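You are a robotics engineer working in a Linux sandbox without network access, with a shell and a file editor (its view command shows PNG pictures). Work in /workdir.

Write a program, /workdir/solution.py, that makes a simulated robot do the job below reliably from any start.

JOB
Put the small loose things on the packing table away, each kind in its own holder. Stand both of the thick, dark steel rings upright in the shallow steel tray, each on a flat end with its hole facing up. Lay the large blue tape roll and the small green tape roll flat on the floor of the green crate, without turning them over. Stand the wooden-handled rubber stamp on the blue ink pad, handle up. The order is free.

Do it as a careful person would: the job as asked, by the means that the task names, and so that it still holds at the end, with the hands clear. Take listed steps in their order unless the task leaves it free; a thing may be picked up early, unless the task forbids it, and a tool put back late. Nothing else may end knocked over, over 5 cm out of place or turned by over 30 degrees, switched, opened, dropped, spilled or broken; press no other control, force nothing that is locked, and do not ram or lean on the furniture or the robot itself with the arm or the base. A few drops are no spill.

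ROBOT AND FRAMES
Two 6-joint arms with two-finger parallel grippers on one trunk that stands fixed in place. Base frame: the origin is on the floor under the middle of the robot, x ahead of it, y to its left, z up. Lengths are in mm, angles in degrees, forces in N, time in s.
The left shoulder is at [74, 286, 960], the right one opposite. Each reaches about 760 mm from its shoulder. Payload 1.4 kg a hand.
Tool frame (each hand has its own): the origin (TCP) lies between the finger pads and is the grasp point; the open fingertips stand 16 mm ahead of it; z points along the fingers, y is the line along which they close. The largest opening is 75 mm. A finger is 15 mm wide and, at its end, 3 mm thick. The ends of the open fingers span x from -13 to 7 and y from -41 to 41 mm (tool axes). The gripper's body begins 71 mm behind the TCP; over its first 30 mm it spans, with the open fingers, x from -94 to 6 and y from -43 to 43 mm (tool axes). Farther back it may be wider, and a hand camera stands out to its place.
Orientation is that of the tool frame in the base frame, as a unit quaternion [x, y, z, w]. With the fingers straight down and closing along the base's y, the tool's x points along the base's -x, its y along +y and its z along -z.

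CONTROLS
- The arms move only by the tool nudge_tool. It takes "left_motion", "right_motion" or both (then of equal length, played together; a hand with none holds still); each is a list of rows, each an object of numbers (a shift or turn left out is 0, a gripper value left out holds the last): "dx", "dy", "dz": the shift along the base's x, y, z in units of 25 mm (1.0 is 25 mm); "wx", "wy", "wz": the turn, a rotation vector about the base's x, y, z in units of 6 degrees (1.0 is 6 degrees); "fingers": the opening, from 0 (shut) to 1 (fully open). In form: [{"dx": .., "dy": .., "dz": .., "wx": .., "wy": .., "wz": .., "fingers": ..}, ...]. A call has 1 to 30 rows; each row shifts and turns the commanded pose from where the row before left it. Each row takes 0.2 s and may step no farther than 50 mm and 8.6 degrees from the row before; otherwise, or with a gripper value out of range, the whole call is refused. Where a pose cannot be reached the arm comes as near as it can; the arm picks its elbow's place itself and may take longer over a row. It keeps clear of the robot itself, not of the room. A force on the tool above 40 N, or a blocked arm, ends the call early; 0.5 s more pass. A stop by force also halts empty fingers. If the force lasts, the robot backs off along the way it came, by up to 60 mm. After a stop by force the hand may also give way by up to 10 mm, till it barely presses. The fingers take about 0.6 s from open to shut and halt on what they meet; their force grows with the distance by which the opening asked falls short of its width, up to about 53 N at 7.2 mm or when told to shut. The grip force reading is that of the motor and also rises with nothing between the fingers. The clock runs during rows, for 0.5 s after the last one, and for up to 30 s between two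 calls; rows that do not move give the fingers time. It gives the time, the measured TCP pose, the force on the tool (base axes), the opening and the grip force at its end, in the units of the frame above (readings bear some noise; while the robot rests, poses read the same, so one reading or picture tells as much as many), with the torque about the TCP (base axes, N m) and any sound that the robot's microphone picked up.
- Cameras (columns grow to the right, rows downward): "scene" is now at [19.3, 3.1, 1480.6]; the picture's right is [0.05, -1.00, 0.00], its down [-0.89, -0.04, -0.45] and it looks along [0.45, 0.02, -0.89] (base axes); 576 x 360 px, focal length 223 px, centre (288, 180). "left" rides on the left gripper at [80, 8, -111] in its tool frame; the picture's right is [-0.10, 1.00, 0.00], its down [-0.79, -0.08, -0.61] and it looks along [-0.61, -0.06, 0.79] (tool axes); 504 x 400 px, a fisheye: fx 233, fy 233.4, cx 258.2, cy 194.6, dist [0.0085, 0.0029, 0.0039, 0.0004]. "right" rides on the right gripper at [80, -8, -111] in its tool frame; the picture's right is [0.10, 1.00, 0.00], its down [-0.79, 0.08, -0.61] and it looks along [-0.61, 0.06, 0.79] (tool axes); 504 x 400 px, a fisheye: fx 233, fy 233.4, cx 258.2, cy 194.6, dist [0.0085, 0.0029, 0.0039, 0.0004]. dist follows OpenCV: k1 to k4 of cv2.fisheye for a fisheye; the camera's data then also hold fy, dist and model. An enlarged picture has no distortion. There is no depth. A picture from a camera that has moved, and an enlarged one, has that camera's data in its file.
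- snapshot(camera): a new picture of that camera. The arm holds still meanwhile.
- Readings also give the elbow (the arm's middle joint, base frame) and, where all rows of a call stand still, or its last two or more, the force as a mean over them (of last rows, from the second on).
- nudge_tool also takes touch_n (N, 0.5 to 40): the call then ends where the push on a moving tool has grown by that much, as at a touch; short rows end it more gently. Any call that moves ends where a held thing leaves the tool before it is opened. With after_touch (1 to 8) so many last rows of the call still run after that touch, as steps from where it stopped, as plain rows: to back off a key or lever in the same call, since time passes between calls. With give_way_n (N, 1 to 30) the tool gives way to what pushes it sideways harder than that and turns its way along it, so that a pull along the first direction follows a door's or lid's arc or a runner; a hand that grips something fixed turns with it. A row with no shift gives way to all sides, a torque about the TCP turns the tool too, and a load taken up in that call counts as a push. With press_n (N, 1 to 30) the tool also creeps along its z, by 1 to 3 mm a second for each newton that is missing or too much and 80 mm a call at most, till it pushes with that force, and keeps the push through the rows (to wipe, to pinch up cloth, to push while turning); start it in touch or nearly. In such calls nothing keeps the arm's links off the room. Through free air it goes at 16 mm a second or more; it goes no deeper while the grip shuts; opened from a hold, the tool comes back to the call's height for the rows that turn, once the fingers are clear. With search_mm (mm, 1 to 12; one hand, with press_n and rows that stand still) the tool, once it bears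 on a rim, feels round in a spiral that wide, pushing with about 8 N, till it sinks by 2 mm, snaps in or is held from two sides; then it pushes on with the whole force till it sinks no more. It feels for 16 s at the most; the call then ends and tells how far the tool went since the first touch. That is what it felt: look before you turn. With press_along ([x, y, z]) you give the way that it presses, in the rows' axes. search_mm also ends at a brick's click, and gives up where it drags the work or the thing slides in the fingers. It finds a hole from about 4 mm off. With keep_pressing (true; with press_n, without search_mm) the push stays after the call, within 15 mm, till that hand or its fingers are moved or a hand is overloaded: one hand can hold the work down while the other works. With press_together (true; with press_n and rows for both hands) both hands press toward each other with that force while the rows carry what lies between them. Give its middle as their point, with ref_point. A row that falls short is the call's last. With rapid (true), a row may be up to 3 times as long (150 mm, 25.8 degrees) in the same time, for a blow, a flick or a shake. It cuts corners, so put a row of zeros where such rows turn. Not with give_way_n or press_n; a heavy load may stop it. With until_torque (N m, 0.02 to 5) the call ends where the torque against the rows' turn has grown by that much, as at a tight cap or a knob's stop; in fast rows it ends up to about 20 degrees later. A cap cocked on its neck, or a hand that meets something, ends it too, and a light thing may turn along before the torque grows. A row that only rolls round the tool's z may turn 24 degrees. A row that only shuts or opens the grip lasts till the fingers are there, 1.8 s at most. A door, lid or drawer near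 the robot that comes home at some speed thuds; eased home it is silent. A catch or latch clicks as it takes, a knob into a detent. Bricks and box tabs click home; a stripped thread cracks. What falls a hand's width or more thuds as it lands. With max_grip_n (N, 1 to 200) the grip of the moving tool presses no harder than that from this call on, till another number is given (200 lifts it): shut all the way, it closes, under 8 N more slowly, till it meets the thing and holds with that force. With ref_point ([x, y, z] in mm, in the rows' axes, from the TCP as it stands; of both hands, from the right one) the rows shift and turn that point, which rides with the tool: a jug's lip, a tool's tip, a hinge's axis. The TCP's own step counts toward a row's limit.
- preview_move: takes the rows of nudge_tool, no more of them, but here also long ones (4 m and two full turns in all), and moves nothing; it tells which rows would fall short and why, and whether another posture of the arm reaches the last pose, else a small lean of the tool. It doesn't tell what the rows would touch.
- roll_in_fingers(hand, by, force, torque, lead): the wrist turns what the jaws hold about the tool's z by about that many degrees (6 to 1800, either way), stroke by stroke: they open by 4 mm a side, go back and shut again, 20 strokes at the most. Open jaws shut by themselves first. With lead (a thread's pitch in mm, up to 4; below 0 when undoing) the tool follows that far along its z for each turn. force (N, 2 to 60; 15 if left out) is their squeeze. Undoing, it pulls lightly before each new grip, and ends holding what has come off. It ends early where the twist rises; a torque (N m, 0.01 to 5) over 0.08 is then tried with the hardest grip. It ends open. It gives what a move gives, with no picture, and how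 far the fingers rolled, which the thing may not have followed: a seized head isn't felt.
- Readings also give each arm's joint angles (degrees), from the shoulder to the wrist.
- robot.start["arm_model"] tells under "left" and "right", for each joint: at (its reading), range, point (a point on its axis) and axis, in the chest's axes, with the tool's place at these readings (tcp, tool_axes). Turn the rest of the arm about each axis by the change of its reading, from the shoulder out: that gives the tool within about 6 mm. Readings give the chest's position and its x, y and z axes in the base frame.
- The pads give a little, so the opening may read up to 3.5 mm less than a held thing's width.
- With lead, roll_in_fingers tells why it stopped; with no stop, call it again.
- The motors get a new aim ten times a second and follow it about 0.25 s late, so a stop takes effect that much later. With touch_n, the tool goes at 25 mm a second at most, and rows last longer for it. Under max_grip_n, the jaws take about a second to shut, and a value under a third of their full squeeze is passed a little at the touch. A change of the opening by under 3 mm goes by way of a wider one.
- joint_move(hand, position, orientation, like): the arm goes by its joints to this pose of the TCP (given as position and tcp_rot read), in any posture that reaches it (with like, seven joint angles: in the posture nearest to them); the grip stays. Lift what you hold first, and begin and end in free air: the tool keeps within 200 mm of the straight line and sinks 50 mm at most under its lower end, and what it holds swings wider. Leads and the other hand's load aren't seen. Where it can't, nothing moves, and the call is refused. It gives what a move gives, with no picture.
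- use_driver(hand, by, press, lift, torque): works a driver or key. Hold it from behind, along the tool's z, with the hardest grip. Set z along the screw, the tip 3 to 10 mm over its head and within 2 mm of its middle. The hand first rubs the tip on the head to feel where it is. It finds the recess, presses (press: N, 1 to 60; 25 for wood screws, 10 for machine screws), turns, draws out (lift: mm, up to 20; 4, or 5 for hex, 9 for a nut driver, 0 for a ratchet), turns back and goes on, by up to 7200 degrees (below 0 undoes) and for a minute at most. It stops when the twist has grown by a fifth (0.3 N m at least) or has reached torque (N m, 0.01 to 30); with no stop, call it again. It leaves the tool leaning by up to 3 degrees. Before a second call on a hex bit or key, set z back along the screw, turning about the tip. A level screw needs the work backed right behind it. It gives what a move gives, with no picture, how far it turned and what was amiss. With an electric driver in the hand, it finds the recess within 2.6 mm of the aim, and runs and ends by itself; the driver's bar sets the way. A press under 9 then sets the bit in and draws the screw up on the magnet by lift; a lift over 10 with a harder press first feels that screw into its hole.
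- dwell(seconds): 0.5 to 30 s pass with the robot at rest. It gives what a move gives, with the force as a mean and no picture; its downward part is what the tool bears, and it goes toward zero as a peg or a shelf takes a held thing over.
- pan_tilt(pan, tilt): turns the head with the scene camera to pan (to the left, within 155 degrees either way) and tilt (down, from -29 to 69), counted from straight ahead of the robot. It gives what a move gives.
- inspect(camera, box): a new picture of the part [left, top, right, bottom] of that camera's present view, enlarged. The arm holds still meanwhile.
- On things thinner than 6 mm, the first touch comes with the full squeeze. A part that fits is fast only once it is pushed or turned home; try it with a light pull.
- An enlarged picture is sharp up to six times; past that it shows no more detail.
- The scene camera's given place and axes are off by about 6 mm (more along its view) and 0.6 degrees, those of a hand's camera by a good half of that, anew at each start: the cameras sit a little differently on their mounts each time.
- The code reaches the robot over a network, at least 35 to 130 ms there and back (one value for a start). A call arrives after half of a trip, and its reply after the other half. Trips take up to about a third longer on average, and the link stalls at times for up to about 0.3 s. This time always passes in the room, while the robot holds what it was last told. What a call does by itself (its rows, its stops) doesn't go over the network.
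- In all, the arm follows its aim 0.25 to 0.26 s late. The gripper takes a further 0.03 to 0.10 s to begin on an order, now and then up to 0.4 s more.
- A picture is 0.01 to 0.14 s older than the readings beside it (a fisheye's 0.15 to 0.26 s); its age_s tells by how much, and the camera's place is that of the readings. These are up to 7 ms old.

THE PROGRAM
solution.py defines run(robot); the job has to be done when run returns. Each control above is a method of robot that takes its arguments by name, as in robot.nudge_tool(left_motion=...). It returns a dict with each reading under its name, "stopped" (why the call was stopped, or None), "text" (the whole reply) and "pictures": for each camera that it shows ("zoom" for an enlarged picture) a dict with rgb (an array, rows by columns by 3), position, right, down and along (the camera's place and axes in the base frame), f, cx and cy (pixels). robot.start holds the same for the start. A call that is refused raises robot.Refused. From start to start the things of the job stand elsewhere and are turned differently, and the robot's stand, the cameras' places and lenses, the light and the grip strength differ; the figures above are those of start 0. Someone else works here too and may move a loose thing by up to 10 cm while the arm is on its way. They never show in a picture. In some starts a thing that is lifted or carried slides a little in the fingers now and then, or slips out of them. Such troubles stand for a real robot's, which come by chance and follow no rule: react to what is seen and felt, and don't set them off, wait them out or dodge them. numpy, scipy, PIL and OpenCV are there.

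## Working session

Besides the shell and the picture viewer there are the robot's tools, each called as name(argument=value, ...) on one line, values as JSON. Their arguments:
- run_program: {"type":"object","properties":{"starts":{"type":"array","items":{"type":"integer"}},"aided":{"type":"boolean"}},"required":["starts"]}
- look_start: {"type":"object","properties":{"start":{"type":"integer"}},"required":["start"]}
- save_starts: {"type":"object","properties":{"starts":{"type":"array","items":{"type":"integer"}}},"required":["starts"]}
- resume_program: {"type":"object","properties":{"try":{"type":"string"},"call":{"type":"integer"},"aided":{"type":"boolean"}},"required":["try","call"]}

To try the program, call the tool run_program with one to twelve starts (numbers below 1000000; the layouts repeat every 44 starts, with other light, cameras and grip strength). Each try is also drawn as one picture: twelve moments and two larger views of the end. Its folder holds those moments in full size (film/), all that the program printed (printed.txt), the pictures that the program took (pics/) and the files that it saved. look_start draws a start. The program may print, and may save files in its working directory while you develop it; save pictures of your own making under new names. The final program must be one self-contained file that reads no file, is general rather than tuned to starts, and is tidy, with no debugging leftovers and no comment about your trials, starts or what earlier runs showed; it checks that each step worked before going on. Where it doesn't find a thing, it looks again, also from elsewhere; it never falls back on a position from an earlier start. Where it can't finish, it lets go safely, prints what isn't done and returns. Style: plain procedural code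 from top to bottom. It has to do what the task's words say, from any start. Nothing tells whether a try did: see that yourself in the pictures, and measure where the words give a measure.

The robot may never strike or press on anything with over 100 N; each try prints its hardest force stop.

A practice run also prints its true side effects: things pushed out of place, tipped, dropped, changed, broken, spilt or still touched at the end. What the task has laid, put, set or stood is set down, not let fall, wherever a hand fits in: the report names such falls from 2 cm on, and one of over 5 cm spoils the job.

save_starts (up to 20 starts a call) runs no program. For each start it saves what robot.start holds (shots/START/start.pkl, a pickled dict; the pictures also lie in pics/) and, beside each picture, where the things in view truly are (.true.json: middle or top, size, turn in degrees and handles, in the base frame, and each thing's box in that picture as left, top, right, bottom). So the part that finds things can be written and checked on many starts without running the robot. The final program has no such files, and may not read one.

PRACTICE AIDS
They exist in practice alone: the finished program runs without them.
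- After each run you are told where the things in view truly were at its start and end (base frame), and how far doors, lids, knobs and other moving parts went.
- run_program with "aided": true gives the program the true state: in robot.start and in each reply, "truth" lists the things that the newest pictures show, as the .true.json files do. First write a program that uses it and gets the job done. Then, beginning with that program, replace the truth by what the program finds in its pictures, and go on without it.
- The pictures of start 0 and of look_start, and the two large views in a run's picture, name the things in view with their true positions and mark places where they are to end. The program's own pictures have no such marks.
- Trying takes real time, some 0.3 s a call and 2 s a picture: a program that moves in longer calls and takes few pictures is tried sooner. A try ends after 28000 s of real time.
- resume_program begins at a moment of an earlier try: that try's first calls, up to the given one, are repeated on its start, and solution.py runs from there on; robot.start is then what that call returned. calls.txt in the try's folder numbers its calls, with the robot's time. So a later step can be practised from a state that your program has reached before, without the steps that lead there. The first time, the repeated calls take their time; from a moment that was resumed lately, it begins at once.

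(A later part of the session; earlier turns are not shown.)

View /workdir/runs/045_start244449/film.png

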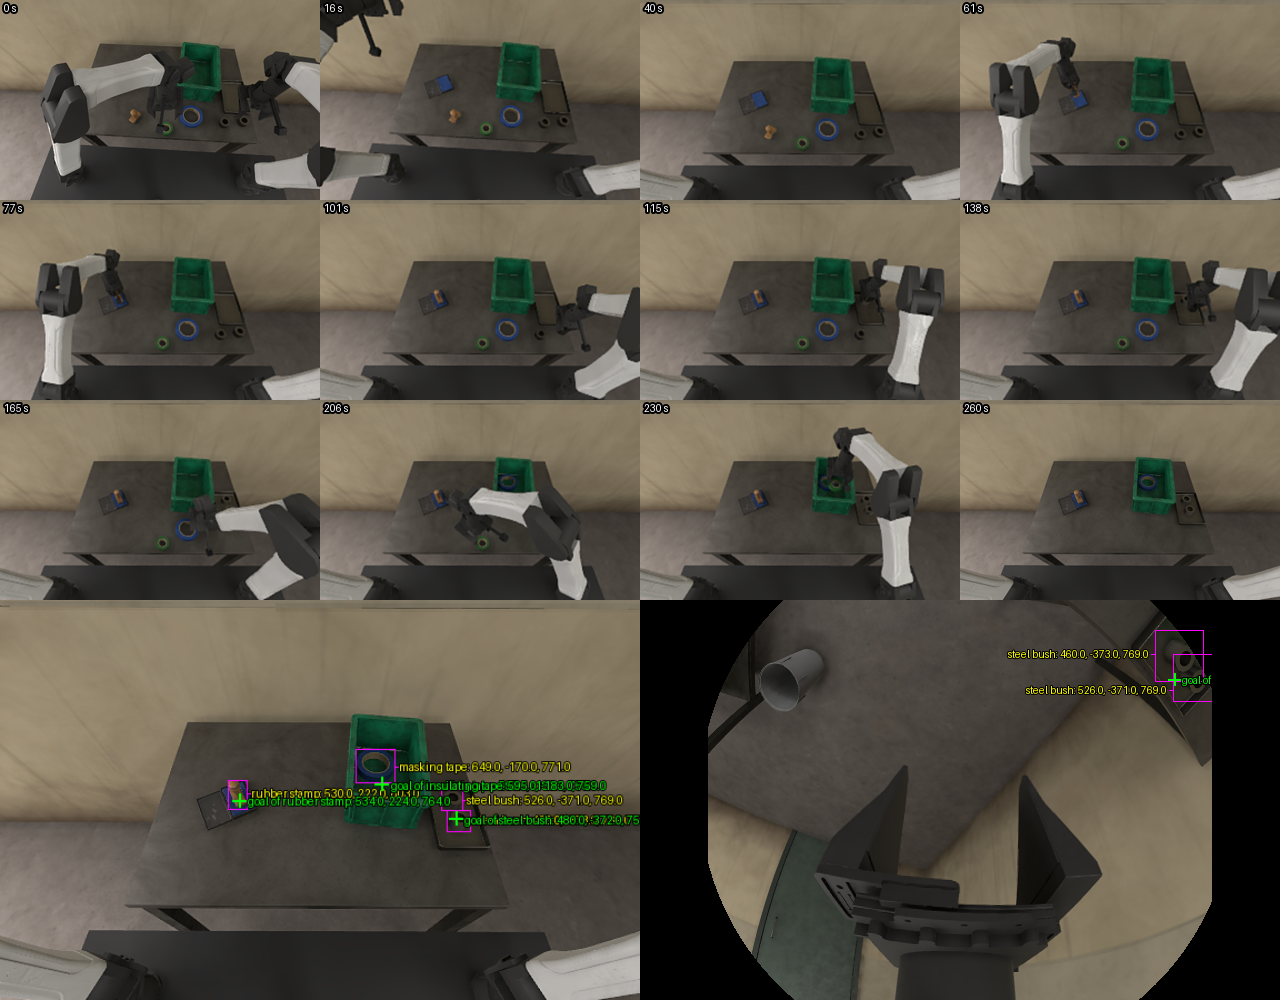

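```bash
cd /workdir && tail -22 runs/045_start244449/calls.txt | cut -c1-170; for s in 781876 288258; do echo $s; ls runs/045_start$s/pics/*.png | xargs -n1 basename | tail -28 | tr '\n' ' '; echo; done; sed -n 1380,1714p solution.py
```

```text
113 213.6 s snapshot
114 215.0 s nudge_tool
115 217.3 s nudge_tool
116 223.9 s nudge_tool
117 224.0 s snapshot
118 226.5 s nudge_tool
119 228.2 s nudge_tool
120 230.0 s nudge_tool
121 235.9 s nudge_tool
122 236.0 s snapshot
123 238.1 s nudge_tool
124 241.4 s nudge_tool
125 243.4 s nudge_tool
126 244.7 s nudge_tool
127 248.7 s nudge_tool
128 248.7 s snapshot
129 249.6 s joint_move
130 253.5 s nudge_tool
131 258.9 s nudge_tool
132 259.9 s pan_tilt
133 260.0 s inspect
134 260.0 s inspect
781876
126_left.png 128_left.png 131_left.png 136_left.png 139_left.png 145_left.png 149_left.png 151_left.png 153_left.png 161_left.png 164_left.png 167_left.png 169_left.png 175_left.png 179_left.png 185_left.png 189_left.png 191_left.png 195_left.png 200_left.png 202_left.png 209_left.png 212_left.png 214_left.png 218_left.png 223_left.png 228_zoom.png 229_zoom.png 
288258
140_right.png 142_right.png 149_right.png 154_right.png 158_right.png 160_right.png 163_right.png 168_right.png 172_right.png 181_right.png 185_right.png 188_right.png 191_right.png 197_right.png 200_right.png 206_right.png 209_right.png 211_right.png 215_right.png 221_right.png 225_right.png 231_right.png 235_right.png 237_right.png 239_right.png 246_right.png 250_zoom.png 251_zoom.png 

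def pick_up(cell, arm, thing, grip):
    grasp(cell, arm, thing, grip)
    hold = between(hand_pose(arm), thing['pose'])
    hold[1, 3] = np.linalg.inv(grip)[1, 3]
    arm['held'], arm['hold'], thing['fallen'] = thing, hold, False
    rise(cell, arm, 50)


def has_slipped(arm):
    return arm['opening'] < OPENINGS[arm['held']['kind']][1] - 10


def fit_held(view, arm, others):
    """Fit the held thing, which can sink in the fingers and swing about them."""
    held, pivot = arm['held'], np.linalg.inv(arm['hold'])[:3, 3]
    levers = np.eye(6)
    levers[:3, 3:] = np.radians(np.cross(pivot, np.eye(3))).T
    doubt = levers @ spread(2.5, 2.5, 6, 8, 8, 4) @ levers.T
    best, = fit(view, FIXED, [held], [doubt], others)[2]
    for sink, angle in grid((10, 20, 0), (0, -20, 20)) if best['match'] < 0.5 else []:
        thing = dict(held, pose=shift(z=-sink) @ hand_pose(arm) @ turn('y', angle) @ arm['hold'])
        for _ in range(2):
            thing, = fit(view, FIXED, [thing], [doubt], others)[2]
        if thing['match'] > max(0.8, best['match'] + 0.05) and thing['share'] > 0.3:
            best = thing
    return best


def check_hold(cell, arm, wanted):
    """Look at the held thing and at what lies below, and note how it sits in the fingers."""
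    thing = arm['held']
    view = look(cell, arm, wanted)
    if has_slipped(arm):
        raise Setback('the %s has slipped out' % NAMES[thing['kind']])
    fitted = fit_held(view, arm, others_than(cell, thing))
    if fitted['match'] > 0.6 and fitted['share'] > 0.3:
        thing['pose'] = fitted['pose']
        arm['hold'] = between(hand_pose(arm), fitted['pose'])


def choose_place(cell, arm, goal):
    """The best of the goal's places for the held thing as it sits in the fingers."""
    thing = arm['held']
    costs, turns = grip_costs(arm, thing['kind'], goal_poses(goal), [np.linalg.inv(arm['hold'])],
                              False, others_than(cell, thing))
    costs = costs[0] + goal['costs']
    if np.isinf(costs).all():
        raise Setback('no way to set the %s down there' % NAMES[thing['kind']])
    return dict(goal, places=goal['places'][costs.argmin()] @ turns[0, costs.argmin()])


def release_pose(cell, arm, place, grip):
    """The hand pose that brings the held thing to the place, after any slide in the fingers."""
    thing, planned, level = arm['held'], place @ grip, place @ np.linalg.inv(arm['hold'])
    cost = pose_costs(arm, level[None], OPENINGS[thing['kind']][2], others_than(cell, thing))[0]
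    if lean(planned @ arm['hold']) > 5 and np.isfinite(cost):
        return level
    return shift(*(place - planned @ arm['hold'])[:3, 3]) @ planned


def set_down(cell, arm, goal):
    """Carry the held thing to the goal, press it lightly onto the floor there, and let go."""
    thing, holder = arm['held'], goal['holder']
    wanted = [holder] if holder else []
    high, low = (150, 30) if holder and holder['kind'] == 'crate' else (60, 25)
    for _ in range(3):
        place, grip = choose_place(cell, arm, goal), np.linalg.inv(arm['hold'])
        planned = goal_poses(place)
        travel(cell, arm, planned @ grip, high)
        check_hold(cell, arm, wanted)
        if holder and is_missing(holder):
            raise Setback('the %s is not to be seen' % NAMES[holder['kind']])
        if distance(planned, goal_poses(place)) < 18:
            break
    target = release_pose(cell, arm, goal_poses(place), grip)
    settle(cell, arm, hover_pose(arm, target, high), 3)
    descend(cell, arm, target, low)
    check_hold(cell, arm, wanted)
    target = release_pose(cell, arm, goal_poses(place), grip)
    target = shift(*-SLANT_PUSH * target[:2, 2]) @ target
    settle(cell, arm, hover_pose(arm, target, low), 2.5)
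    descend(cell, arm, target, -5, free=False)
    short = hand_pose(arm)[2, 3] - target[2, 3]
    if short > 6:
        descend(cell, arm, target, -5 - min(short, 10), free=False)
    if hand_pose(arm)[2, 3] > target[2, 3] + 12:
        raise Setback('the %s did not get down' % NAMES[thing['kind']])
    let_go(cell, arm)
    rise(cell, arm, 70)
    look(cell, arm, [thing])
    if is_missing(thing):
        raise forget(cell, thing, 'did not stay where it was set down')


def let_go(cell, arm):
    """Neither press on the thing nor bear it, so that the hand stays still as it opens."""
    thing, arm['held'], arm['sag'] = arm['held'], None, np.zeros(6)
    lay_on_map(thing, cell['things'])
    follow(cell, arm, [arm['joints']], 7, free=False)
    set_fingers(cell, arm, OPENINGS[thing['kind']][2])


def carry(cell, thing, goal, onward):
    cost, arm, grip = choose_grip(cell, thing, onward, others_than(cell, thing))
    if np.isinf(cost):
        raise Setback('no way to move the %s' % NAMES[thing['kind']])
    pick_up(cell, arm, thing, grip)
    set_down(cell, arm, goal)


def stage(cell, thing, onward, obstacles):
    """Move a thing to a place on the table from which it can go on to its holder."""
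    thing['staged'] = thing.get('staged', 0) + 1
    goal = table_goal(cell, thing, obstacles, onward)
    carry(cell, thing, goal, goal_costs(cell, thing['kind'], goal, others_than(cell, thing)))


def put_away(cell, thing, holder, later):
    obstacles = others_than(cell, thing)
    goal = holder_goal(cell, thing['kind'], holder, obstacles, later)
    onward = goal_costs(cell, thing['kind'], goal, obstacles)
    if np.isinf(onward.min()):
        raise Setback('no place for the %s is in reach' % NAMES[thing['kind']])
    bearable = onward.min() + EASY + 10 * thing.get('staged', 0)
    if choose_grip(cell, thing, onward, obstacles)[0] > bearable:
        stage(cell, thing, onward, obstacles)
    else:
        carry(cell, thing, goal, onward)


def slide(cell, holder, end):
    """Slide the tray or crate by its rim, which the pinch turns square to the fingers."""
    cost, arm, grip = choose_rim_grip(cell, holder, slide_way(holder['pose'], end))
    if np.isinf(cost):
        raise Setback('no way to slide the %s' % NAMES[holder['kind']])
    grasp(cell, arm, holder, grip)
    grip = holder['gripped_at'] = between(holder['pose'], hand_pose(arm))
    try:
        hands = hand_way(slide_way(holder['pose'], end), grip)
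        follow(cell, arm, solve(arm, hands[1:])[0], 10, free=False)
    finally:
        reached = hand_pose(arm) @ np.linalg.inv(squared(grip))
        move_with_contents(cell, holder, rest_pose(holder['kind'], reached, []))
    set_fingers(cell, arm, OPENINGS[holder['kind']][2])
    rise(cell, arm, 85)
    look(cell, arm, [holder])
    if holder['match'] < GOOD_MATCH:
        raise forget(cell, holder, 'is not seen where it was slid')


# ---------------------------------------------------------------- taking stock

def empty_hand(cell, arm):
    """Set down what is still held, on a free spot if that works, and lift the hand clear."""
    thing = arm['held']
    if thing is not None and has_slipped(arm):
        arm['held'], arm['sag'], cell['things'] = None, np.zeros(6), others_than(cell, thing)
    renew_aim(cell, arm)
    if arm['held'] is not None:
        thing['troubles'] = thing.get('troubles', 0) + 1
        if thing['troubles'] % 3:
            set_down(cell, arm, table_goal(cell, thing, others_than(cell, thing)))
        else:
            drop = (rest_pose(thing['kind'], thing['pose'], cell['things']) - thing['pose'])[2, 3]
            descend(cell, arm, shift(z=drop) @ hand_pose(arm), -5, free=False)
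            let_go(cell, arm)
    if arm['shut']:
        set_fingers(cell, arm, arm['opening'] + 25)
    if hand_pose(arm)[2, 3] < TABLE + 170:
        rise(cell, arm, 60)


def search_by_hand(cell):
    """Look down into the crate and over the table with the hand cameras."""
    spots = [crate['pose'][:3, 3] for crate in of_kind(cell, 'crate')]
    spots += list(apply(turn('z', cell['facing']), grid((420, 700), (330, 0, -330), [TABLE])))
    for spot in spots:
        if not_found(cell):
            arm = cell['arms'][int(spot[1] < 0)]
            way = (spot - arm['base'])[:2]
            far = np.clip(np.linalg.norm(way) - 80, 280, 560)
            pose = (shift(*arm['base'][:2], TABLE + 220) @ turn('z', bearing(way))
                    @ shift(far) @ tilted_hand(max(0, far - 400) / 4.5, (0, 0, 0)))
            travel(cell, arm, pose, 0)
            find_the_rest(cell, look(cell, arm), spot, (200, 200))


def take_stock(cell):
    """Free the hands and bring the map up to date, looking further for what is not found."""
    for arm in cell['arms']:
        if not arm['parked']:
            empty_hand(cell, arm)
            park(cell, arm)
    for pan, tilt in ((0, 55), (0, 49), (0, 63), (30, 55), (-30, 55)):
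        survey(cell, cell['facing'] + pan, tilt)
        if not not_found(cell):
            break
    if cell['searches'] > 0 and not_found(cell):
        cell['searches'] -= 1
        search_by_hand(cell)
    for holder in of_kind(cell, *WALLS):
        cell['homes'].setdefault(holder['kind'], holder['pose'])
    cell['stations'], cell['upset'] = {}, False


# ---------------------------------------------------------------- the job

def is_put_away(cell, thing):
    kind = thing['kind']
    points = apply(thing['pose'], slab(*SHAPES[kind][:3], 0))
    return not thing['fallen'] and any(floor_gap(holder, points).min() > -4
                                       for holder in of_kind(cell, HOLDERS[kind]))


def still_out(cell, *kinds):
    """The things not yet put away: first any that has fallen, last any that resists."""
    return sorted((thing for thing in of_kind(cell, *kinds) if not is_put_away(cell, thing)),
                  key=lambda thing: (thing.get('staged', 0) // 3, not thing['fallen']))


def is_astray(cell, holder):
    """Whether a tray or crate stands away from where it was first seen."""
    if holder['kind'] not in cell['homes']:
        return False
    home = same_way_round(cell['homes'][holder['kind']], holder['pose'])
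    length, angle = LEEWAY[holder['kind']]
    return (distance(home, holder['pose']) > length
            or abs(heading(between(home, holder['pose']))) > angle)


def astray(cell, *kinds):
    return [holder for holder in of_kind(cell, *kinds) if is_astray(cell, holder)]


def unfinished(cell):
    return (['%s not found' % NAMES[kind] for kind in not_found(cell)]
            + ['%s not put away' % NAMES[thing['kind']] for thing in still_out(cell, *HOLDERS)]
            + ['%s not in its place' % NAMES[holder['kind']] for holder in astray(cell, *WALLS)])


def get_ready(cell):
    for arm in sorted(cell['arms'], key=lambda arm: arm['joints'][0]):
        renew_aim(cell, arm)
        find_camera_seat(cell, arm)
        park(cell, arm)


def face_things(cell):
    """Turn the head towards the middle of the things; False once it faces them."""
    cell['things'] = []
    survey(cell, cell['facing'], 55)
    bearings = [bearing(thing['pose'][:3, 3]) for thing in cell['things']]
    if not bearings or abs((min(bearings) + max(bearings)) / 2 - cell['facing']) < 15:
        return False
    cell['facing'] = (min(bearings) + max(bearings)) / 2
    return True


def bring_near(cell, things, holder):
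    """Clear a holder's way or slide it within reach; False when it stands well already."""
    if holder['kind'] not in cell['stations']:
        cell['stations'][holder['kind']] = choose_station(cell, things, holder)
    station = cell['stations'][holder['kind']]
    if distance(holder['pose'], station) < 15:
        return False
    way = slide_way(holder['pose'], station)
    passing = [dict(holder, pose=pose) for pose in way]
    for index, thing in enumerate(things):
        obstacles = others_than(cell, holder, thing) + passing[-1:]
        later = things[:index] + things[index + 1:]
        goal = holder_goal(cell, thing['kind'], passing[-1], obstacles, later)
        onward = goal_costs(cell, thing['kind'], goal, obstacles)
        awkward = choose_grip(cell, thing, onward, obstacles)[0] > onward.min() + EASY
        if is_in_way(thing, holder, way) or (awkward and 'staged' not in thing):
            stage(cell, thing, onward, obstacles + passing[:-1:3] + camera_track(cell, holder, way))
            return True
    del cell['stations'][holder['kind']]
    slide(cell, holder, station)
    return True


def fill_holder(cell, kind):
    """Do the next step towards filling a holder; False when none is left."""
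    things = still_out(cell, *[other for other in HOLDERS if HOLDERS[other] == kind])
    if not things or not of_kind(cell, kind):
        return False
    holder, = of_kind(cell, kind)
    if kind not in WALLS or not bring_near(cell, things, holder):
        put_away(cell, things[0], holder, things[1:])
    return True


def return_holder(cell, kind):
    for holder in astray(cell, kind):
        slide(cell, holder, choose_return(cell, holder))
    return bool(astray(cell, kind))


def persist(cell, step, *arguments):
    """Repeat a step while there is more of it to do, taking stock after each setback."""
    setbacks = 0
    for _ in range(14):
        try:
            if cell['upset'] and step is not take_stock:
                take_stock(cell)
            if not step(cell, *arguments):
                return
        except (Setback, cell['robot'].Refused) as setback:
            cell['upset'], cell['trouble'], setbacks = True, setback, setbacks + 1
            if setbacks == 5:
                return


def run(robot):
    cell = {'robot': robot, 'arms': [new_arm('left', 1), new_arm('right', -1)], 'things': [],
            'head_error': np.eye(4), 'facing': 0, 'homes': {}, 'stations': {}, 'searches': 3,
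            'upset': False, 'trouble': None}
    take_readings(cell, robot.start)
    persist(cell, get_ready)
    persist(cell, face_things)
    persist(cell, take_stock)
    outlines = [apply(thing['pose'], slab(*SHAPES[thing['kind']][:3], 0))
                for thing in cell['things']]
    for _ in range(3):
        if outlines and unfinished(cell):
            cell['table'] = cv2.convexHull(np.vstack(outlines)[:, :2].astype(np.float32))
            for holder in ('pad', 'tray', 'crate'):
                persist(cell, fill_holder, holder)
                persist(cell, return_holder, holder)
            persist(cell, take_stock)
    if unfinished(cell):
        print('Not done: %s. Last trouble: %s.' % (', '.join(unfinished(cell)), cell['trouble']))
    else:
        print('Everything is put away.')
```

```bash
cd /workdir && python3 - <<'E'
import cv2,numpy as np
rows=[]
for run,ns in (('244449',('143_right','149_right','156_right','163_zoom')),('781876',('214_left','218_left','223_left','229_zoom')),('288258',('211_right','215_right','221_right','251_zoom'))):
    r=[]
    for n in ns:
        im=cv2.imread(f'runs/045_start{run}/pics/{n}.png');im=cv2.resize(im,(440,350));cv2.putText(im,run+' '+n,(3,14),0,.5,(255,255,255));r.append(im)
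    rows.append(np.hstack(r))
cv2.imwrite('tmp/g.png',np.vstack(rows))
E
```

```text
(no output)
```

View /workdir/tmp/g.png

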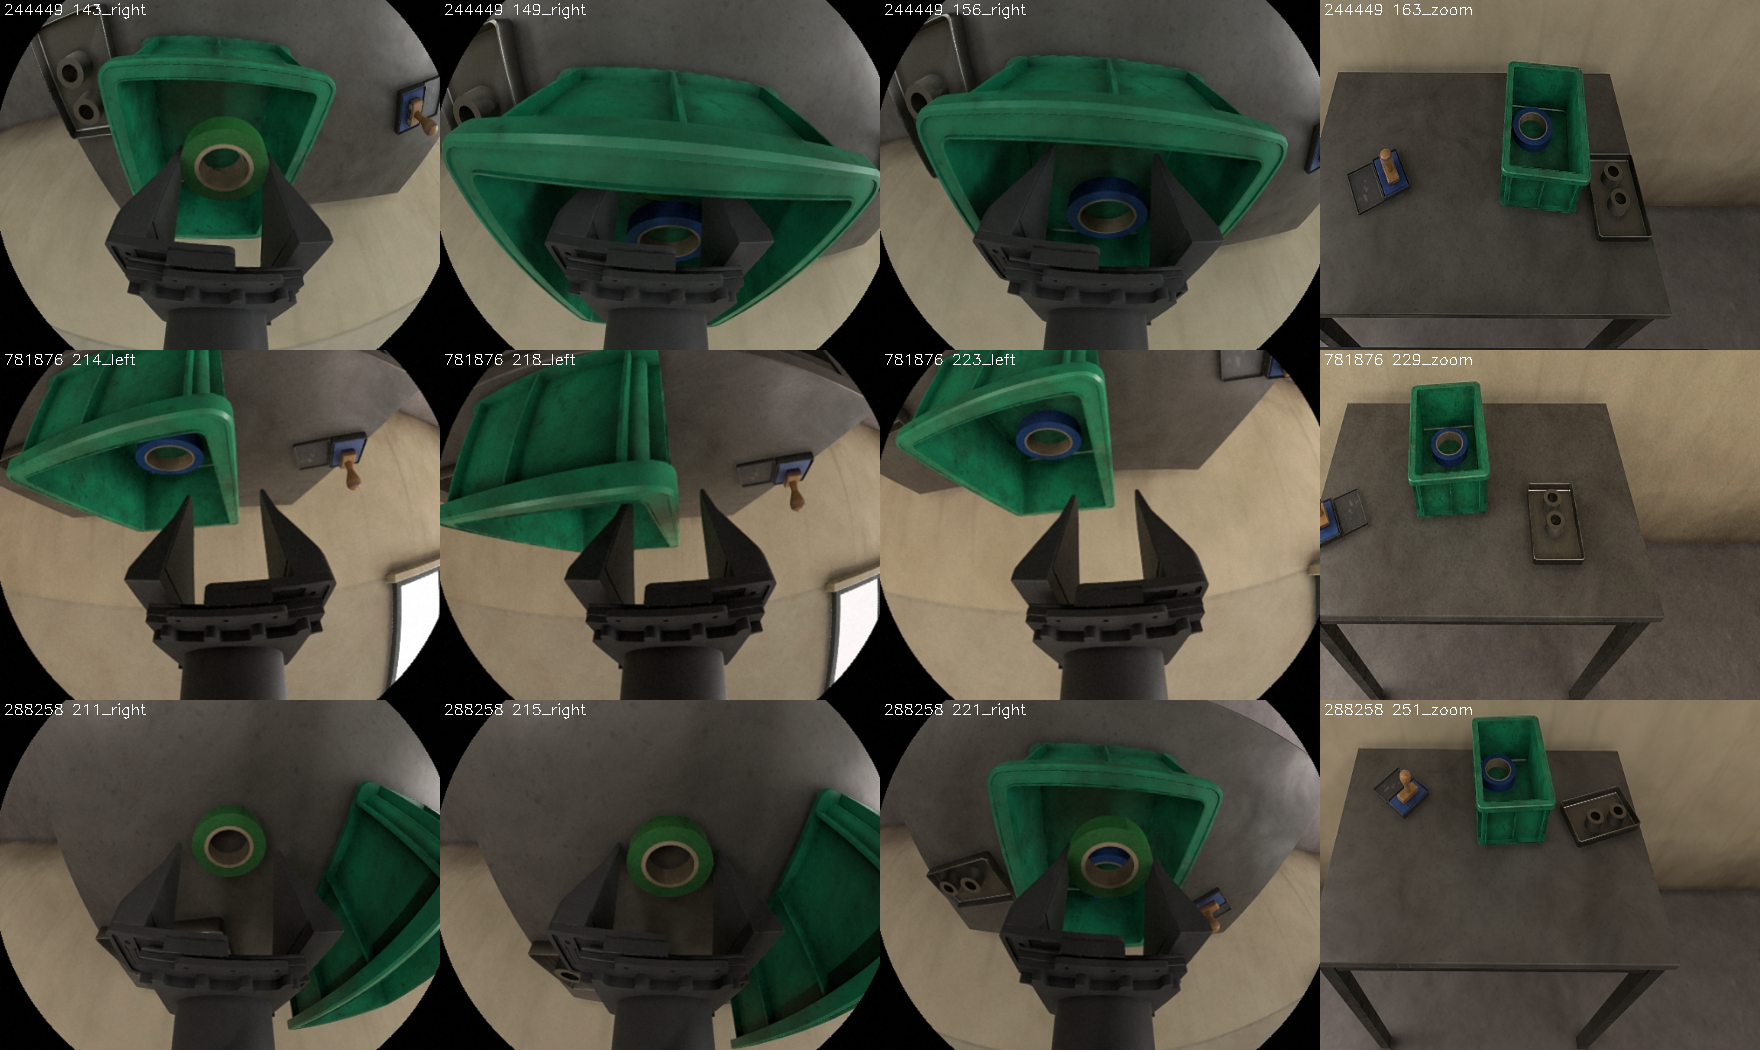

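```bash
cd /workdir && sed -n 420,900p solution.py
```

```text
    prior = np.zeros((6 + 6 * len(things),) * 2)
    for index, doubt in enumerate([camera_doubt] + doubts):
        prior[6 * index:6 * index + 6, 6 * index:6 * index + 6] = np.linalg.inv(doubt)
    state = np.zeros(len(prior)) if start is None else np.r_[start, np.zeros(6 * len(things))]
    information, matches, owners = prior, np.zeros(0), np.zeros(0)
    for reach in (10, 8, 6, 4, 3, 2, 2):
        view['pose'] = camera @ twist(state[:6])
        points, directions, channels, owners, shares = visible_edges(view, things, list(others))
        if not len(points):
            matches = np.zeros(0)
            break
        spots, normals = edge_normals(view, points, directions)
        errors, strengths = nearest_edges(view, channels, spots, normals, reach)
        slopes = np.stack([((project(view, points + axis) - spots) * normals).sum(1)
                           for axis in np.eye(3)], -1)
        jacobian = np.zeros((len(points), len(prior)))
        for index, pose in enumerate([view['pose']] + [thing['pose'] for thing in things]):
            sign = (owners == index - 1) if index else -np.ones(len(points))
            local = sign[:, None] * slopes @ pose[:3, :3]
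            levers = np.radians(np.cross(localise(pose, points), local))
            jacobian[:, 6 * index:6 * index + 6] = np.c_[local, levers]
        step = np.zeros(len(prior))
        for _ in range(4):
            misfit = (errors - jacobian @ step) / (0.4 * reach)
            weights = np.clip(strengths / 0.6, 0, 1) ** 2 / (1 + misfit ** 2) ** 2 / 3
            information = jacobian.T @ (weights[:, None] * jacobian) + prior
            step = np.linalg.solve(information, jacobian.T @ (weights * errors) - prior @ state)
        state += step
        for thing, pose, change in zip(things, poses, state[6:].reshape(-1, 6)):
            thing['pose'] = pose @ twist(change)
        matches = (strengths > 0.25) & (abs(errors) < 1.2)
    for index, thing in enumerate(things):
        thing['share'] = shares[index]
        thing['match'] = matches[owners == index].sum() / max((owners == index).sum(), 12)
    return state[:6], np.linalg.inv(information)[:6, :6], things


def rough_aim(view, things, others, span):
    """The turn of the camera, within span degrees, that best lines the things up."""
    points, directions, channels, _, _ = visible_edges(view, things, list(others))
    if len(points) < 20:
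        return np.zeros(6)
    points, directions, channels = points[::2], directions[::2], channels[::2]
    steps = np.arange(-np.ceil(span), span + 1)
    turns = grid(steps, steps, 2 * np.arange(-(span // 2), span // 2 + 1))
    spots = pixels(view, localise(view['pose'], points) @ spin(turns)[:, :3, :3])
    scores = contrast(view, channels, spots, edge_normals(view, points, directions)[1], 3)
    return np.r_[0, 0, 0, turns[scores.mean(1).argmax()]]


def agreement(things):
    return sum(thing['share'] * thing['match'] for thing in things)


def fit_to_map(view, doubt, things, others):
    """Fit the camera to the map; where its place is in doubt, from several first guesses."""
    span = np.clip(3 * np.sqrt(np.diag(doubt)[3:].max()), 2, 9)
    steps = (0, -20, 20) if np.trace(doubt[:3, :3]) > 12 ** 2 else (0,)
    best = None
    for offset in grid(steps, steps, [0]) @ view['pose'][:3, :3]:
        aim = rough_aim(dict(view, pose=view['pose'] @ shift(*offset)), things, others, span)
        result = fit(view, doubt, things, map_doubts(things), others, aim + np.r_[offset, 0, 0, 0])
        if best is None or agreement(result[2]) > agreement(best[2]) + 0.1:
            best = result
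    return best


def candidates(view, kind, middle, span):
    """Likely poses of a thing within span (outward, sideways) of a point, the best first."""
    eye, axes = view['pose'][:3, 3], turn('z', bearing(middle))[:3, :3].T
    step = {'crate': 8, 'tray': 6}.get(kind, 4)
    turns = {'crate': range(0, 180, 5), 'tray': range(0, 180, 5), 'pad': range(0, 360, 10),
             'stamp': range(0, 180, 15)}.get(kind, [0])
    block = np.clip(0.2 * (eye[2] - middle[2]), 40, 120)
    inner = np.arange(-block / 2, block / 2, step)
    shifts = grid(inner, inner, [0]) @ axes
    blocks = [np.arange(-(reach // block + 1), reach // block + 2) * block for reach in span]
    usual = np.median(view['maps'][:, ::4, ::4], (1, 2))
    found = []
    for centre in middle + grid(*blocks, [0]) @ axes:
        spots = project(view, centre + shifts + [0, 0, 14])
        shows = in_sight(view, spots)
        if kind in COLOURS:
            channel = COLOURS[kind]
            shows &= sample(view['maps'], channel, spots[None])[0] > usual[channel] + 0.7
        if not shows.any():
            continue
        width = max(1.5, 0.8 * step * view['focal'][0] / np.linalg.norm(centre - eye))
        for pose in shift(*centre) @ turn('z', turns):
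            points, directions, channels = edges_of(kind, pose, eye)
            if len(points) < 20:
                continue
            some = np.linspace(0, len(points) - 1, 40).astype(int)
            normals = edge_normals(view, points[some], directions[some])[1]
            spots = project(view, points[some] + shifts[:, None])
            scores = contrast(view, channels[some], spots, normals, width).mean(1)
            for _ in range(2):
                best = scores.argmax()
                found.append((scores[best], shift(*shifts[best]) @ pose))
                scores[np.linalg.norm(shifts - shifts[best], axis=1) < 30] = -1
    distinct = []
    for _, pose in sorted(found, key=lambda entry: -entry[0])[:200]:
        if all(distance(pose, other) > 15 for other in distinct):
            distinct.append(pose)
    return distinct[:6]


def can_lie(thing, others):
    """Whether a thing lies in none of the others and, if it has fallen, rests against one."""
    middle = (thing['pose'] @ shift(z=12))[:3, 3]
    if thing['fallen']:
        gap = min((surface_gap(other, middle) for other in others), default=np.inf)
        return -6 < gap < SHAPES[thing['kind']][0] + 12
    return all(surface_gap(other, middle) > 8 for other in others if other['kind'] != 'pad')


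def best_fit(view, guesses, doubt, others, least_match):
    """The possible guess that fits the picture best, and its score."""
    best, best_score = None, 0
    for thing in guesses:
        for _ in range(2):
            thing, = fit(view, FIXED, [thing], [doubt], others)[2]
        score = thing['match'] * np.sqrt(thing['share'])
        if (thing['share'] > 0.3 and thing['match'] > least_match and score > best_score
                and can_lie(thing, others)):
            best, best_score = thing, score
    return best, best_score


def detect(view, kind, middle, span, others):
    """Search the picture for a thing that is none of the others; None if it isn't there.

    A tape roll that doesn't fit well lying flat may have fallen onto something.
    """
    guesses = [{'kind': kind, 'pose': rest_pose(kind, pose, others), 'fallen': False}
               for pose in candidates(view, kind, middle, span)]
    best, score = best_fit(view, guesses, ROUGHLY_PLACED, others,
                           0.65 if kind in TAPES else GOOD_MATCH)
    if kind in TAPES and (best is None or best['match'] < 0.85):
        tilts = spin([[0, 0, 0], [30, 0, 0], [-30, 0, 0], [0, 30, 0], [0, -30, 0]])
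        guesses = [{'kind': kind, 'pose': pose @ tilt, 'fallen': True} for height in (20, 70, 130)
                   for pose in candidates(view, kind, middle + [0, 0, height], span)[:3]
                   for tilt in tilts]
        fallen, fallen_score = best_fit(view, guesses, ROUGHLY_FALLEN, others, 0.78)
        if fallen_score > score + 0.1:
            best = fallen
            lay_on_map(best, others)
    return best


# ---------------------------------------------------------------- the arms

LOWER = np.array([-148, -88, 14, -88, 2, -118])
UPPER = np.array([173, 118, 155, 88, 178, 118])
FRICTION = np.array([0.2, 0.55, 0.35, 0.4, 0.35, 0.3])
UPPER_ARM, FOREARM, ELBOW_KINK = 264, np.hypot(245, 60), np.arctan2(60, 245)
LEAST_BEND = np.radians(13)
FINGERS_DOWN = np.diag([-1.0, 1, -1, 1])
WIDE_OPEN = 75
MOTOR_BALLS = np.array([[-40, 0, 0, 30], [-72, 0, 0, 33]], float)


def new_arm(name, side):
    """An arm's errors are six joint offsets, a shift of its base and its camera's seat."""
    mount = shift(80.4, 7.9 * side, -110.5)
    mount[:3, :3] = Rotation.from_matrix(np.transpose(
        [[-0.0975 * side, 0.995, 0], [-0.787, -0.077 * side, -0.612],
         [-0.609, -0.06 * side, 0.791]])).as_matrix()
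    return {'name': name, 'side': side, 'base': np.array([60, 300 * side, 960]), 'mount': mount,
            'errors': np.zeros(15), 'doubt': spread(*[2.5] * 6, 8, 8, 6, 3, 3, 3, 0.3, 0.3, 0.3),
            'sag': np.zeros(6), 'held': None, 'hold': None, 'shut': False, 'parked': False}


def forward(arm, joints):
    side, q = arm['side'], np.moveaxis(joints, -1, 0)
    return (shift(*arm['base']) @ turn('z', -side * q[0]) @ shift(20) @ turn('y', q[1])
            @ shift(z=UPPER_ARM) @ turn('y', q[2] - 90) @ shift(245, 0, 60) @ turn('y', q[3] - 90)
            @ shift(z=-74) @ turn('x', side * (q[4] - 90)) @ turn('z', side * q[5])
            @ shift(-44, 0, -166.3) @ FINGERS_DOWN)


def hand_pose(arm, joints=None, errors=None):
    """Where the hand truly is, at the present joint readings or at others."""
    joints = arm['joints'] if joints is None else joints
    errors = arm['errors'] if errors is None else errors
    return shift(*errors[6:9]) @ forward(arm, joints + errors[:6])


def camera_seat(arm, errors):
    return arm['mount'] @ twist(errors[9:])


def solve(arm, poses):
    """Joint readings that put the hand at the poses, with the spare reach and joint range."""
    side, axes = arm['side'], poses[..., :3, :3]
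    wrist = poses[..., :3, 3] - axes @ [44, 0, 166.3] - arm['base'] - arm['errors'][6:9]
    swing = np.arctan2(wrist[..., 1], wrist[..., 0])
    cos, sin = np.cos(swing)[..., None], np.sin(swing)[..., None]
    x, y, z = np.moveaxis(axes * [-1, 1, -1], -2, 0)
    x, y = cos * x + sin * y, cos * y - sin * x
    pitch = np.arctan2(x[..., 2], z[..., 2])
    out = np.hypot(wrist[..., 0], wrist[..., 1]) + 74 * np.sin(pitch) - 20
    up = wrist[..., 2] + 74 * np.cos(pitch)
    length = np.hypot(out, up)
    bend = np.arccos(np.clip((length ** 2 - UPPER_ARM ** 2 - FOREARM ** 2)
                             / (2 * UPPER_ARM * FOREARM), -1, np.cos(LEAST_BEND)))
    shoulder = np.arctan2(out, up) - np.arctan2(FOREARM * np.sin(bend),
                                                UPPER_ARM + FOREARM * np.cos(bend))
    elbow = bend + ELBOW_KINK
    joints = np.degrees(np.stack(
        [-side * swing, shoulder, elbow, pitch - shoulder - elbow + np.pi,
         np.pi / 2 - side * np.arcsin(np.clip(y[..., 2], -1, 1)),
         side * np.arctan2(y[..., 0], y[..., 1])], -1)) - arm['errors'][:6]
    return joints, UPPER_ARM + FOREARM - length, np.minimum(joints - LOWER, UPPER - joints).min(-1)


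def take_readings(cell, reply):
    for arm in cell['arms']:
        arm['joints'] = np.delete(np.array(reply[arm['name'] + '_joint angles'], float), 2)
        arm['opening'] = reply[arm['name'] + '_opening']
        if arm['held'] is not None:
            arm['held']['pose'] = hand_pose(arm) @ arm['hold']


def renew_aim(cell, arm):
    """Command the arm to stay where it is, so that the aim kept here is the robot's own."""
    arm['aim'] = np.clip(arm['joints'] - arm['sag'], LOWER + [1, 1, 8, 1, 1, 1], UPPER - 1)
    pose = forward(arm, arm['aim'])
    try:
        take_readings(cell, cell['robot'].joint_move(
            hand=arm['name'], position=pose[:3, 3].tolist(),
            orientation=Rotation.from_matrix(pose[:3, :3]).as_quat().tolist(),
            like=np.insert(arm['aim'], 2, 0).tolist()))
    except cell['robot'].Refused:
        arm['aim'] = arm['joints']


def send(cell, arm, rows):
    """Play the rows; a stop, or the loss of what is held, is a setback."""
    for first in range(0, len(rows), 30):
        reply = cell['robot'].nudge_tool(**{arm['name'] + '_motion': rows[first:first + 30]})
        take_readings(cell, reply)
        if reply['stopped']:
            arm['aim'] = arm['joints']
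            raise Setback(reply['stopped'])
        if 'out of reach' in reply['text']:
            renew_aim(cell, arm)
            return


def straightness(joints):
    """This grows as the arm nears full stretch, where the hand lags far behind its readings."""
    return 1 / np.maximum(joints[..., 2] - np.degrees(ELBOW_KINK), 10)


def rows_between(arm, start, end, pace):
    """Rows along a straight line of joint readings, shorter where the arm is stretched."""
    joints = np.linspace(start, end, 17)
    poses = forward(arm, joints)
    steps = np.array([untwist(step) for step in between(poses[:-1], poses[1:])])
    needs = np.max([np.linalg.norm(steps[:, :3], axis=1) / pace,
                    np.linalg.norm(steps[:, 3:], axis=1) / (pace / 4.5),
                    600 * abs(np.diff(straightness(joints)))], 0)
    times = np.r_[0, np.cumsum(needs + 1e-6)]
    shares = np.interp(np.linspace(0, times[-1], int(times[-1]) + 2), times, np.linspace(0, 1, 17))
    poses = forward(arm, start + shares[:, None] * (end - start))
    rows = [np.r_[(after - before)[:3, 3] / 25, untwist(after @ np.linalg.inv(before))[3:] / 6]
            for before, after in zip(poses, poses[1:])]
    return [dict(zip(('dx', 'dy', 'dz', 'wx', 'wy', 'wz'), row.tolist())) for row in rows]


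def follow(cell, arm, path, pace, free=True):
    """Move through the joint readings, aiming a little past each to overcome friction."""
    rows, previous, way = [], arm['joints'], np.zeros(6)
    arm['parked'] = False
    for joints in path:
        way = np.clip((joints - previous) / 0.15, -1, 1)
        aim = np.clip(joints + FRICTION * way - arm['sag'], LOWER + 0.3, UPPER - 0.3)
        rows += rows_between(arm, arm['aim'], aim, pace)
        previous, arm['aim'] = joints, aim
    send(cell, arm, rows + [{}] * int(3 + 2000 * straightness(previous) ** 2))
    if distance(forward(arm, arm['joints']), forward(arm, previous)) > 55:
        raise Setback('the %s arm fell short of its goal' % arm['name'])
    if free:
        arm['sag'] = np.clip(arm['sag'] + 0.5 * abs(way) * (arm['joints'] - previous), -1.2, 2.5)


def settle(cell, arm, pose, tolerance):
    """Make small moves till the hand is within the tolerance of the pose."""
    for _ in range(4):
        error = untwist(between(hand_pose(arm), pose))
        if np.linalg.norm(error[:3]) < tolerance and np.linalg.norm(error[3:]) < 1.5:
            return
        follow(cell, arm, [solve(arm, pose)[0]], 12)
    if distance(hand_pose(arm), pose) > 20:
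        raise Setback('the %s hand does not get to its place' % arm['name'])


def set_fingers(cell, arm, opening):
    arm['shut'] = opening == 0
    send(cell, arm, [{'fingers': float(np.clip(opening / WIDE_OPEN, 0, 1))}, {}, {}])


def finger_points(opening, side):
    """Corners of one finger, level by level from the tip."""
    levels = ((14, -8, 3), (0, -18, 5), (-12, -26, 8), (-24, -34, 13), (-40, -50, 20),
              (-56, -94, 26), (-70, -94, 26))
    return np.array([[x, side * (opening / 2 + thickness), z] for z, back, thickness in levels
                     for x in np.linspace(back, 7, 2 + (z < -30) + 2 * (z < -50))])


def hand_balls(arm, opening):
    """The hand with its camera and wrist, as rows of x, y, z and radius in the tool frame."""
    balls = [[*point, 0] for side in (1, -1) for point in finger_points(opening, side)]
    balls += [[*point, 0] for point in grid([-94, -69, -44, -19, 6], [-43, 43], [-72, -92])]
    balls += [[-44, 0, z, 32] for z in range(-105, -240, -22)] + [[-85, 0, -105, 16]]
    balls += [[x, 0, -128, 7] for x in range(-10, 80, 12)] + [[90, 9 * arm['side'], -124, 17]]
    return np.array(balls, float)


def motor_pose(arm, poses, joints):
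    """The frame of the wrist motor, which sticks out from the arm whatever the hand's roll."""
    return poses @ shift(-44, 0, -166.3) @ turn('z', arm['side'] * joints[..., 5])


def load_balls(arm):
    """The held thing, in the same form."""
    if arm['held'] is None:
        return np.zeros((0, 4))
    half_length, half_width, radius, height = SHAPES[arm['held']['kind']]
    points = apply(arm['hold'], slab(half_length, half_width, radius, 0, min(height, 25)))
    return np.c_[points, np.zeros(len(points))]


# ---------------------------------------------------------------- looking

def picture_pose(picture):
    pose = shift(*picture['position'])
    pose[:3, :3] = Rotation.from_matrix(
        np.transpose([picture['right'], picture['down'], picture['along']])).as_matrix()
    return pose


def mask_hand(view, arm):
    """Blind the view where the hand itself or the rim of the lens shows."""
    blind, seat = view['blind'], camera_seat(arm, arm['errors'])
    half = arm['opening'] / 2
    parts = [grid([9, -94], [-half - 27, half + 27], [-58, -200])]
    for side in (1, -1):
        outer = finger_points(arm['opening'], side)
        parts.append(np.vstack([outer, outer * [1, 0, 1] + [0, side * half, 2]]))
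    for part in parts:
        pairs = np.linspace(part[:, None], part[None], 5).reshape(-1, 3)
        spots = pixels(view, localise(seat, pairs)).astype(np.int32)
        cv2.fillConvexPoly(blind, cv2.convexHull(spots), 1)
    rows, columns = np.indices(blind.shape)
    from_centre = np.hypot(columns - view['centre'][0], rows - view['centre'][1])
    blind[from_centre > 1.08 * view['focal'][0]] = 1
    blind[int(0.85 * len(blind)):] = 1
    view['blind'] = cv2.dilate(blind, np.ones((9, 9), np.uint8))


def correct_errors(arm, camera_of, run_fit):
    """One Kalman step: carry the arm's doubt to its camera, fit, and carry the result back."""
    camera = camera_of(arm['errors'])
    slopes = np.transpose([untwist(between(camera, camera_of(arm['errors'] + 0.1 * change))) / 0.1
                           for change in np.eye(15)])
    expected = slopes @ arm['doubt'] @ slopes.T + spread(0.4, 0.4, 0.4, 0.1, 0.1, 0.1)
    change, remaining, things = run_fit(expected)
    gain = arm['doubt'] @ slopes.T @ np.linalg.inv(expected)
    return (arm['errors'] + gain @ change,
            arm['doubt'] - gain @ (expected - remaining) @ gain.T, things)


def find_camera_seat(cell, arm):
    """Raise the open fingers against the wall, and see from them how the camera sits."""
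    follow(cell, arm, [np.array([0, -5, 85, 30, 90, 0])], 35)
    set_fingers(cell, arm, WIDE_OPEN)
    picture = cell['robot'].snapshot(camera=arm['name'])['pictures'][arm['name']]
    view = make_view(picture, arm['mount'])
    fingers = [{'kind': 'fingers', 'pose': np.eye(4)}]
    start = rough_aim(view, fingers, [], 5)
    errors, doubt, fitted = correct_errors(
        arm, lambda errors: camera_seat(arm, errors),
        lambda expected: fit(view, expected, fingers, [FIXED], start=start))
    if fitted[0]['match'] > 0.6:
        arm['errors'], arm['doubt'] = errors, doubt


def others_than(cell, *things):
    return [other for other in cell['things'] if all(other is not thing for thing in things)]


def of_kind(cell, *kinds):
    return [thing for kind in kinds for thing in cell['things'] if thing['kind'] == kind]


def not_found(cell):
    return [kind for kind, count in COUNTS.items() for _ in range(count - len(of_kind(cell, kind)))]


def contents(cell, holder):
    return [thing for thing in of_kind(cell, *HOLDERS) if holder['kind'] in FLOORS
            and footprint_gap(holder['kind'], localise(holder['pose'], thing['pose'][:3, 3])) < 0
            and all(thing is not arm['held'] for arm in cell['arms'])]


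def same_way_round(pose, other):
    """The pose of a crate or tray, turned by half a turn if that is nearer to the other."""
    return pose @ turn('z', 180 * round((heading(other) - heading(pose)) / 180))


def move_with_contents(cell, holder, pose):
    move = same_way_round(pose, holder['pose']) @ np.linalg.inv(holder['pose'])
    for thing in contents(cell, holder):
        thing['pose'] = move @ thing['pose']
    holder['pose'] = pose


def is_missing(thing):
    """Whether a thing that should show well in the last picture did not."""
    return thing['share'] > 0.35 and thing['match'] < 0.25


def relocate(cell, view, thing, span):
    others = others_than(cell, thing)
    found = detect(view, thing['kind'], np.r_[thing['pose'][:2, 3], TABLE], (span, span), others)
    if found is not None:
        move_with_contents(cell, thing, found['pose'])
        thing.update(found)
    return found is not None


def look(cell, arm, wanted=()):
    """Match a hand picture to the map, searching for any wanted thing that has moved."""
    picture = cell['robot'].snapshot(camera=arm['name'])['pictures'][arm['name']]
    moved = min(1, np.linalg.norm(arm['joints'] - arm.get('last_look', arm['joints'])) / 30) + 0.1
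    arm['doubt'] = arm['doubt'] + moved * spread(*[0.3] * 6, 1.5, 1.5, 1.5, *[0] * 6)
    arm['last_look'] = arm['joints']

    def camera_of(errors):
        return hand_pose(arm, errors=errors) @ camera_seat(arm, errors)

    def run_fit(expected):
        return fit_to_map(view, expected, things, held)

    view = make_view(picture, camera_of(arm['errors']))
    mask_hand(view, arm)
    things, held = others_than(cell, arm['held']), [arm['held']] if arm['held'] else []
    errors, doubt, fitted = correct_errors(arm, camera_of, run_fit)
    for thing, result in zip(things, fitted):
        thing.update(share=result['share'], match=result['match'])
    fitted_view = dict(view, pose=camera_of(errors))
    if any([relocate(cell, fitted_view, thing, 120) for thing in wanted if is_missing(thing)]):
        errors, doubt, fitted = correct_errors(arm, camera_of, run_fit)
    if sum(result['share'] * (result['match'] > GOOD_MATCH) for result in fitted) > 0.3:
        arm['errors'], arm['doubt'] = errors, doubt
        for thing, result in zip(things, fitted):
            if result['match'] > GOOD_MATCH:
                thing.update(result)
                lay_on_map(thing, things)
    view['pose'] = camera_of(arm['errors'])
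    if arm['held'] is not None:
        arm['held']['pose'] = hand_pose(arm) @ arm['hold']
    return view


def head_view(cell, pan, tilt):
    """Two enlarged head pictures, joined into one view of the whole table."""
    robot = cell['robot']
    take_readings(cell, robot.pan_tilt(pan=float(pan), tilt=tilt))
    lens = robot.start['pictures']['scene']
    focal, x, y = lens['f'], lens['cx'], lens['cy']
    left, right = (robot.inspect(camera='scene', box=[x + focal * edge, y - 0.42 * focal,
                                                      x + focal * (edge + 1.344), y + 0.42 * focal]
                                 )['pictures']['zoom'] for edge in (-0.87, -0.474))
    height, width, _ = left['rgb'].shape
    offset = np.array([[1, 0, left['cx'] - right['cx']], [0, 1, left['cy'] - right['cy']]])
    size = (int(width + offset[0, 2]), height)
    rgb = cv2.warpAffine(right['rgb'], offset, size, flags=cv2.INTER_CUBIC)
    rgb[:, :width - 4] = left['rgb'][:, :width - 4]
```

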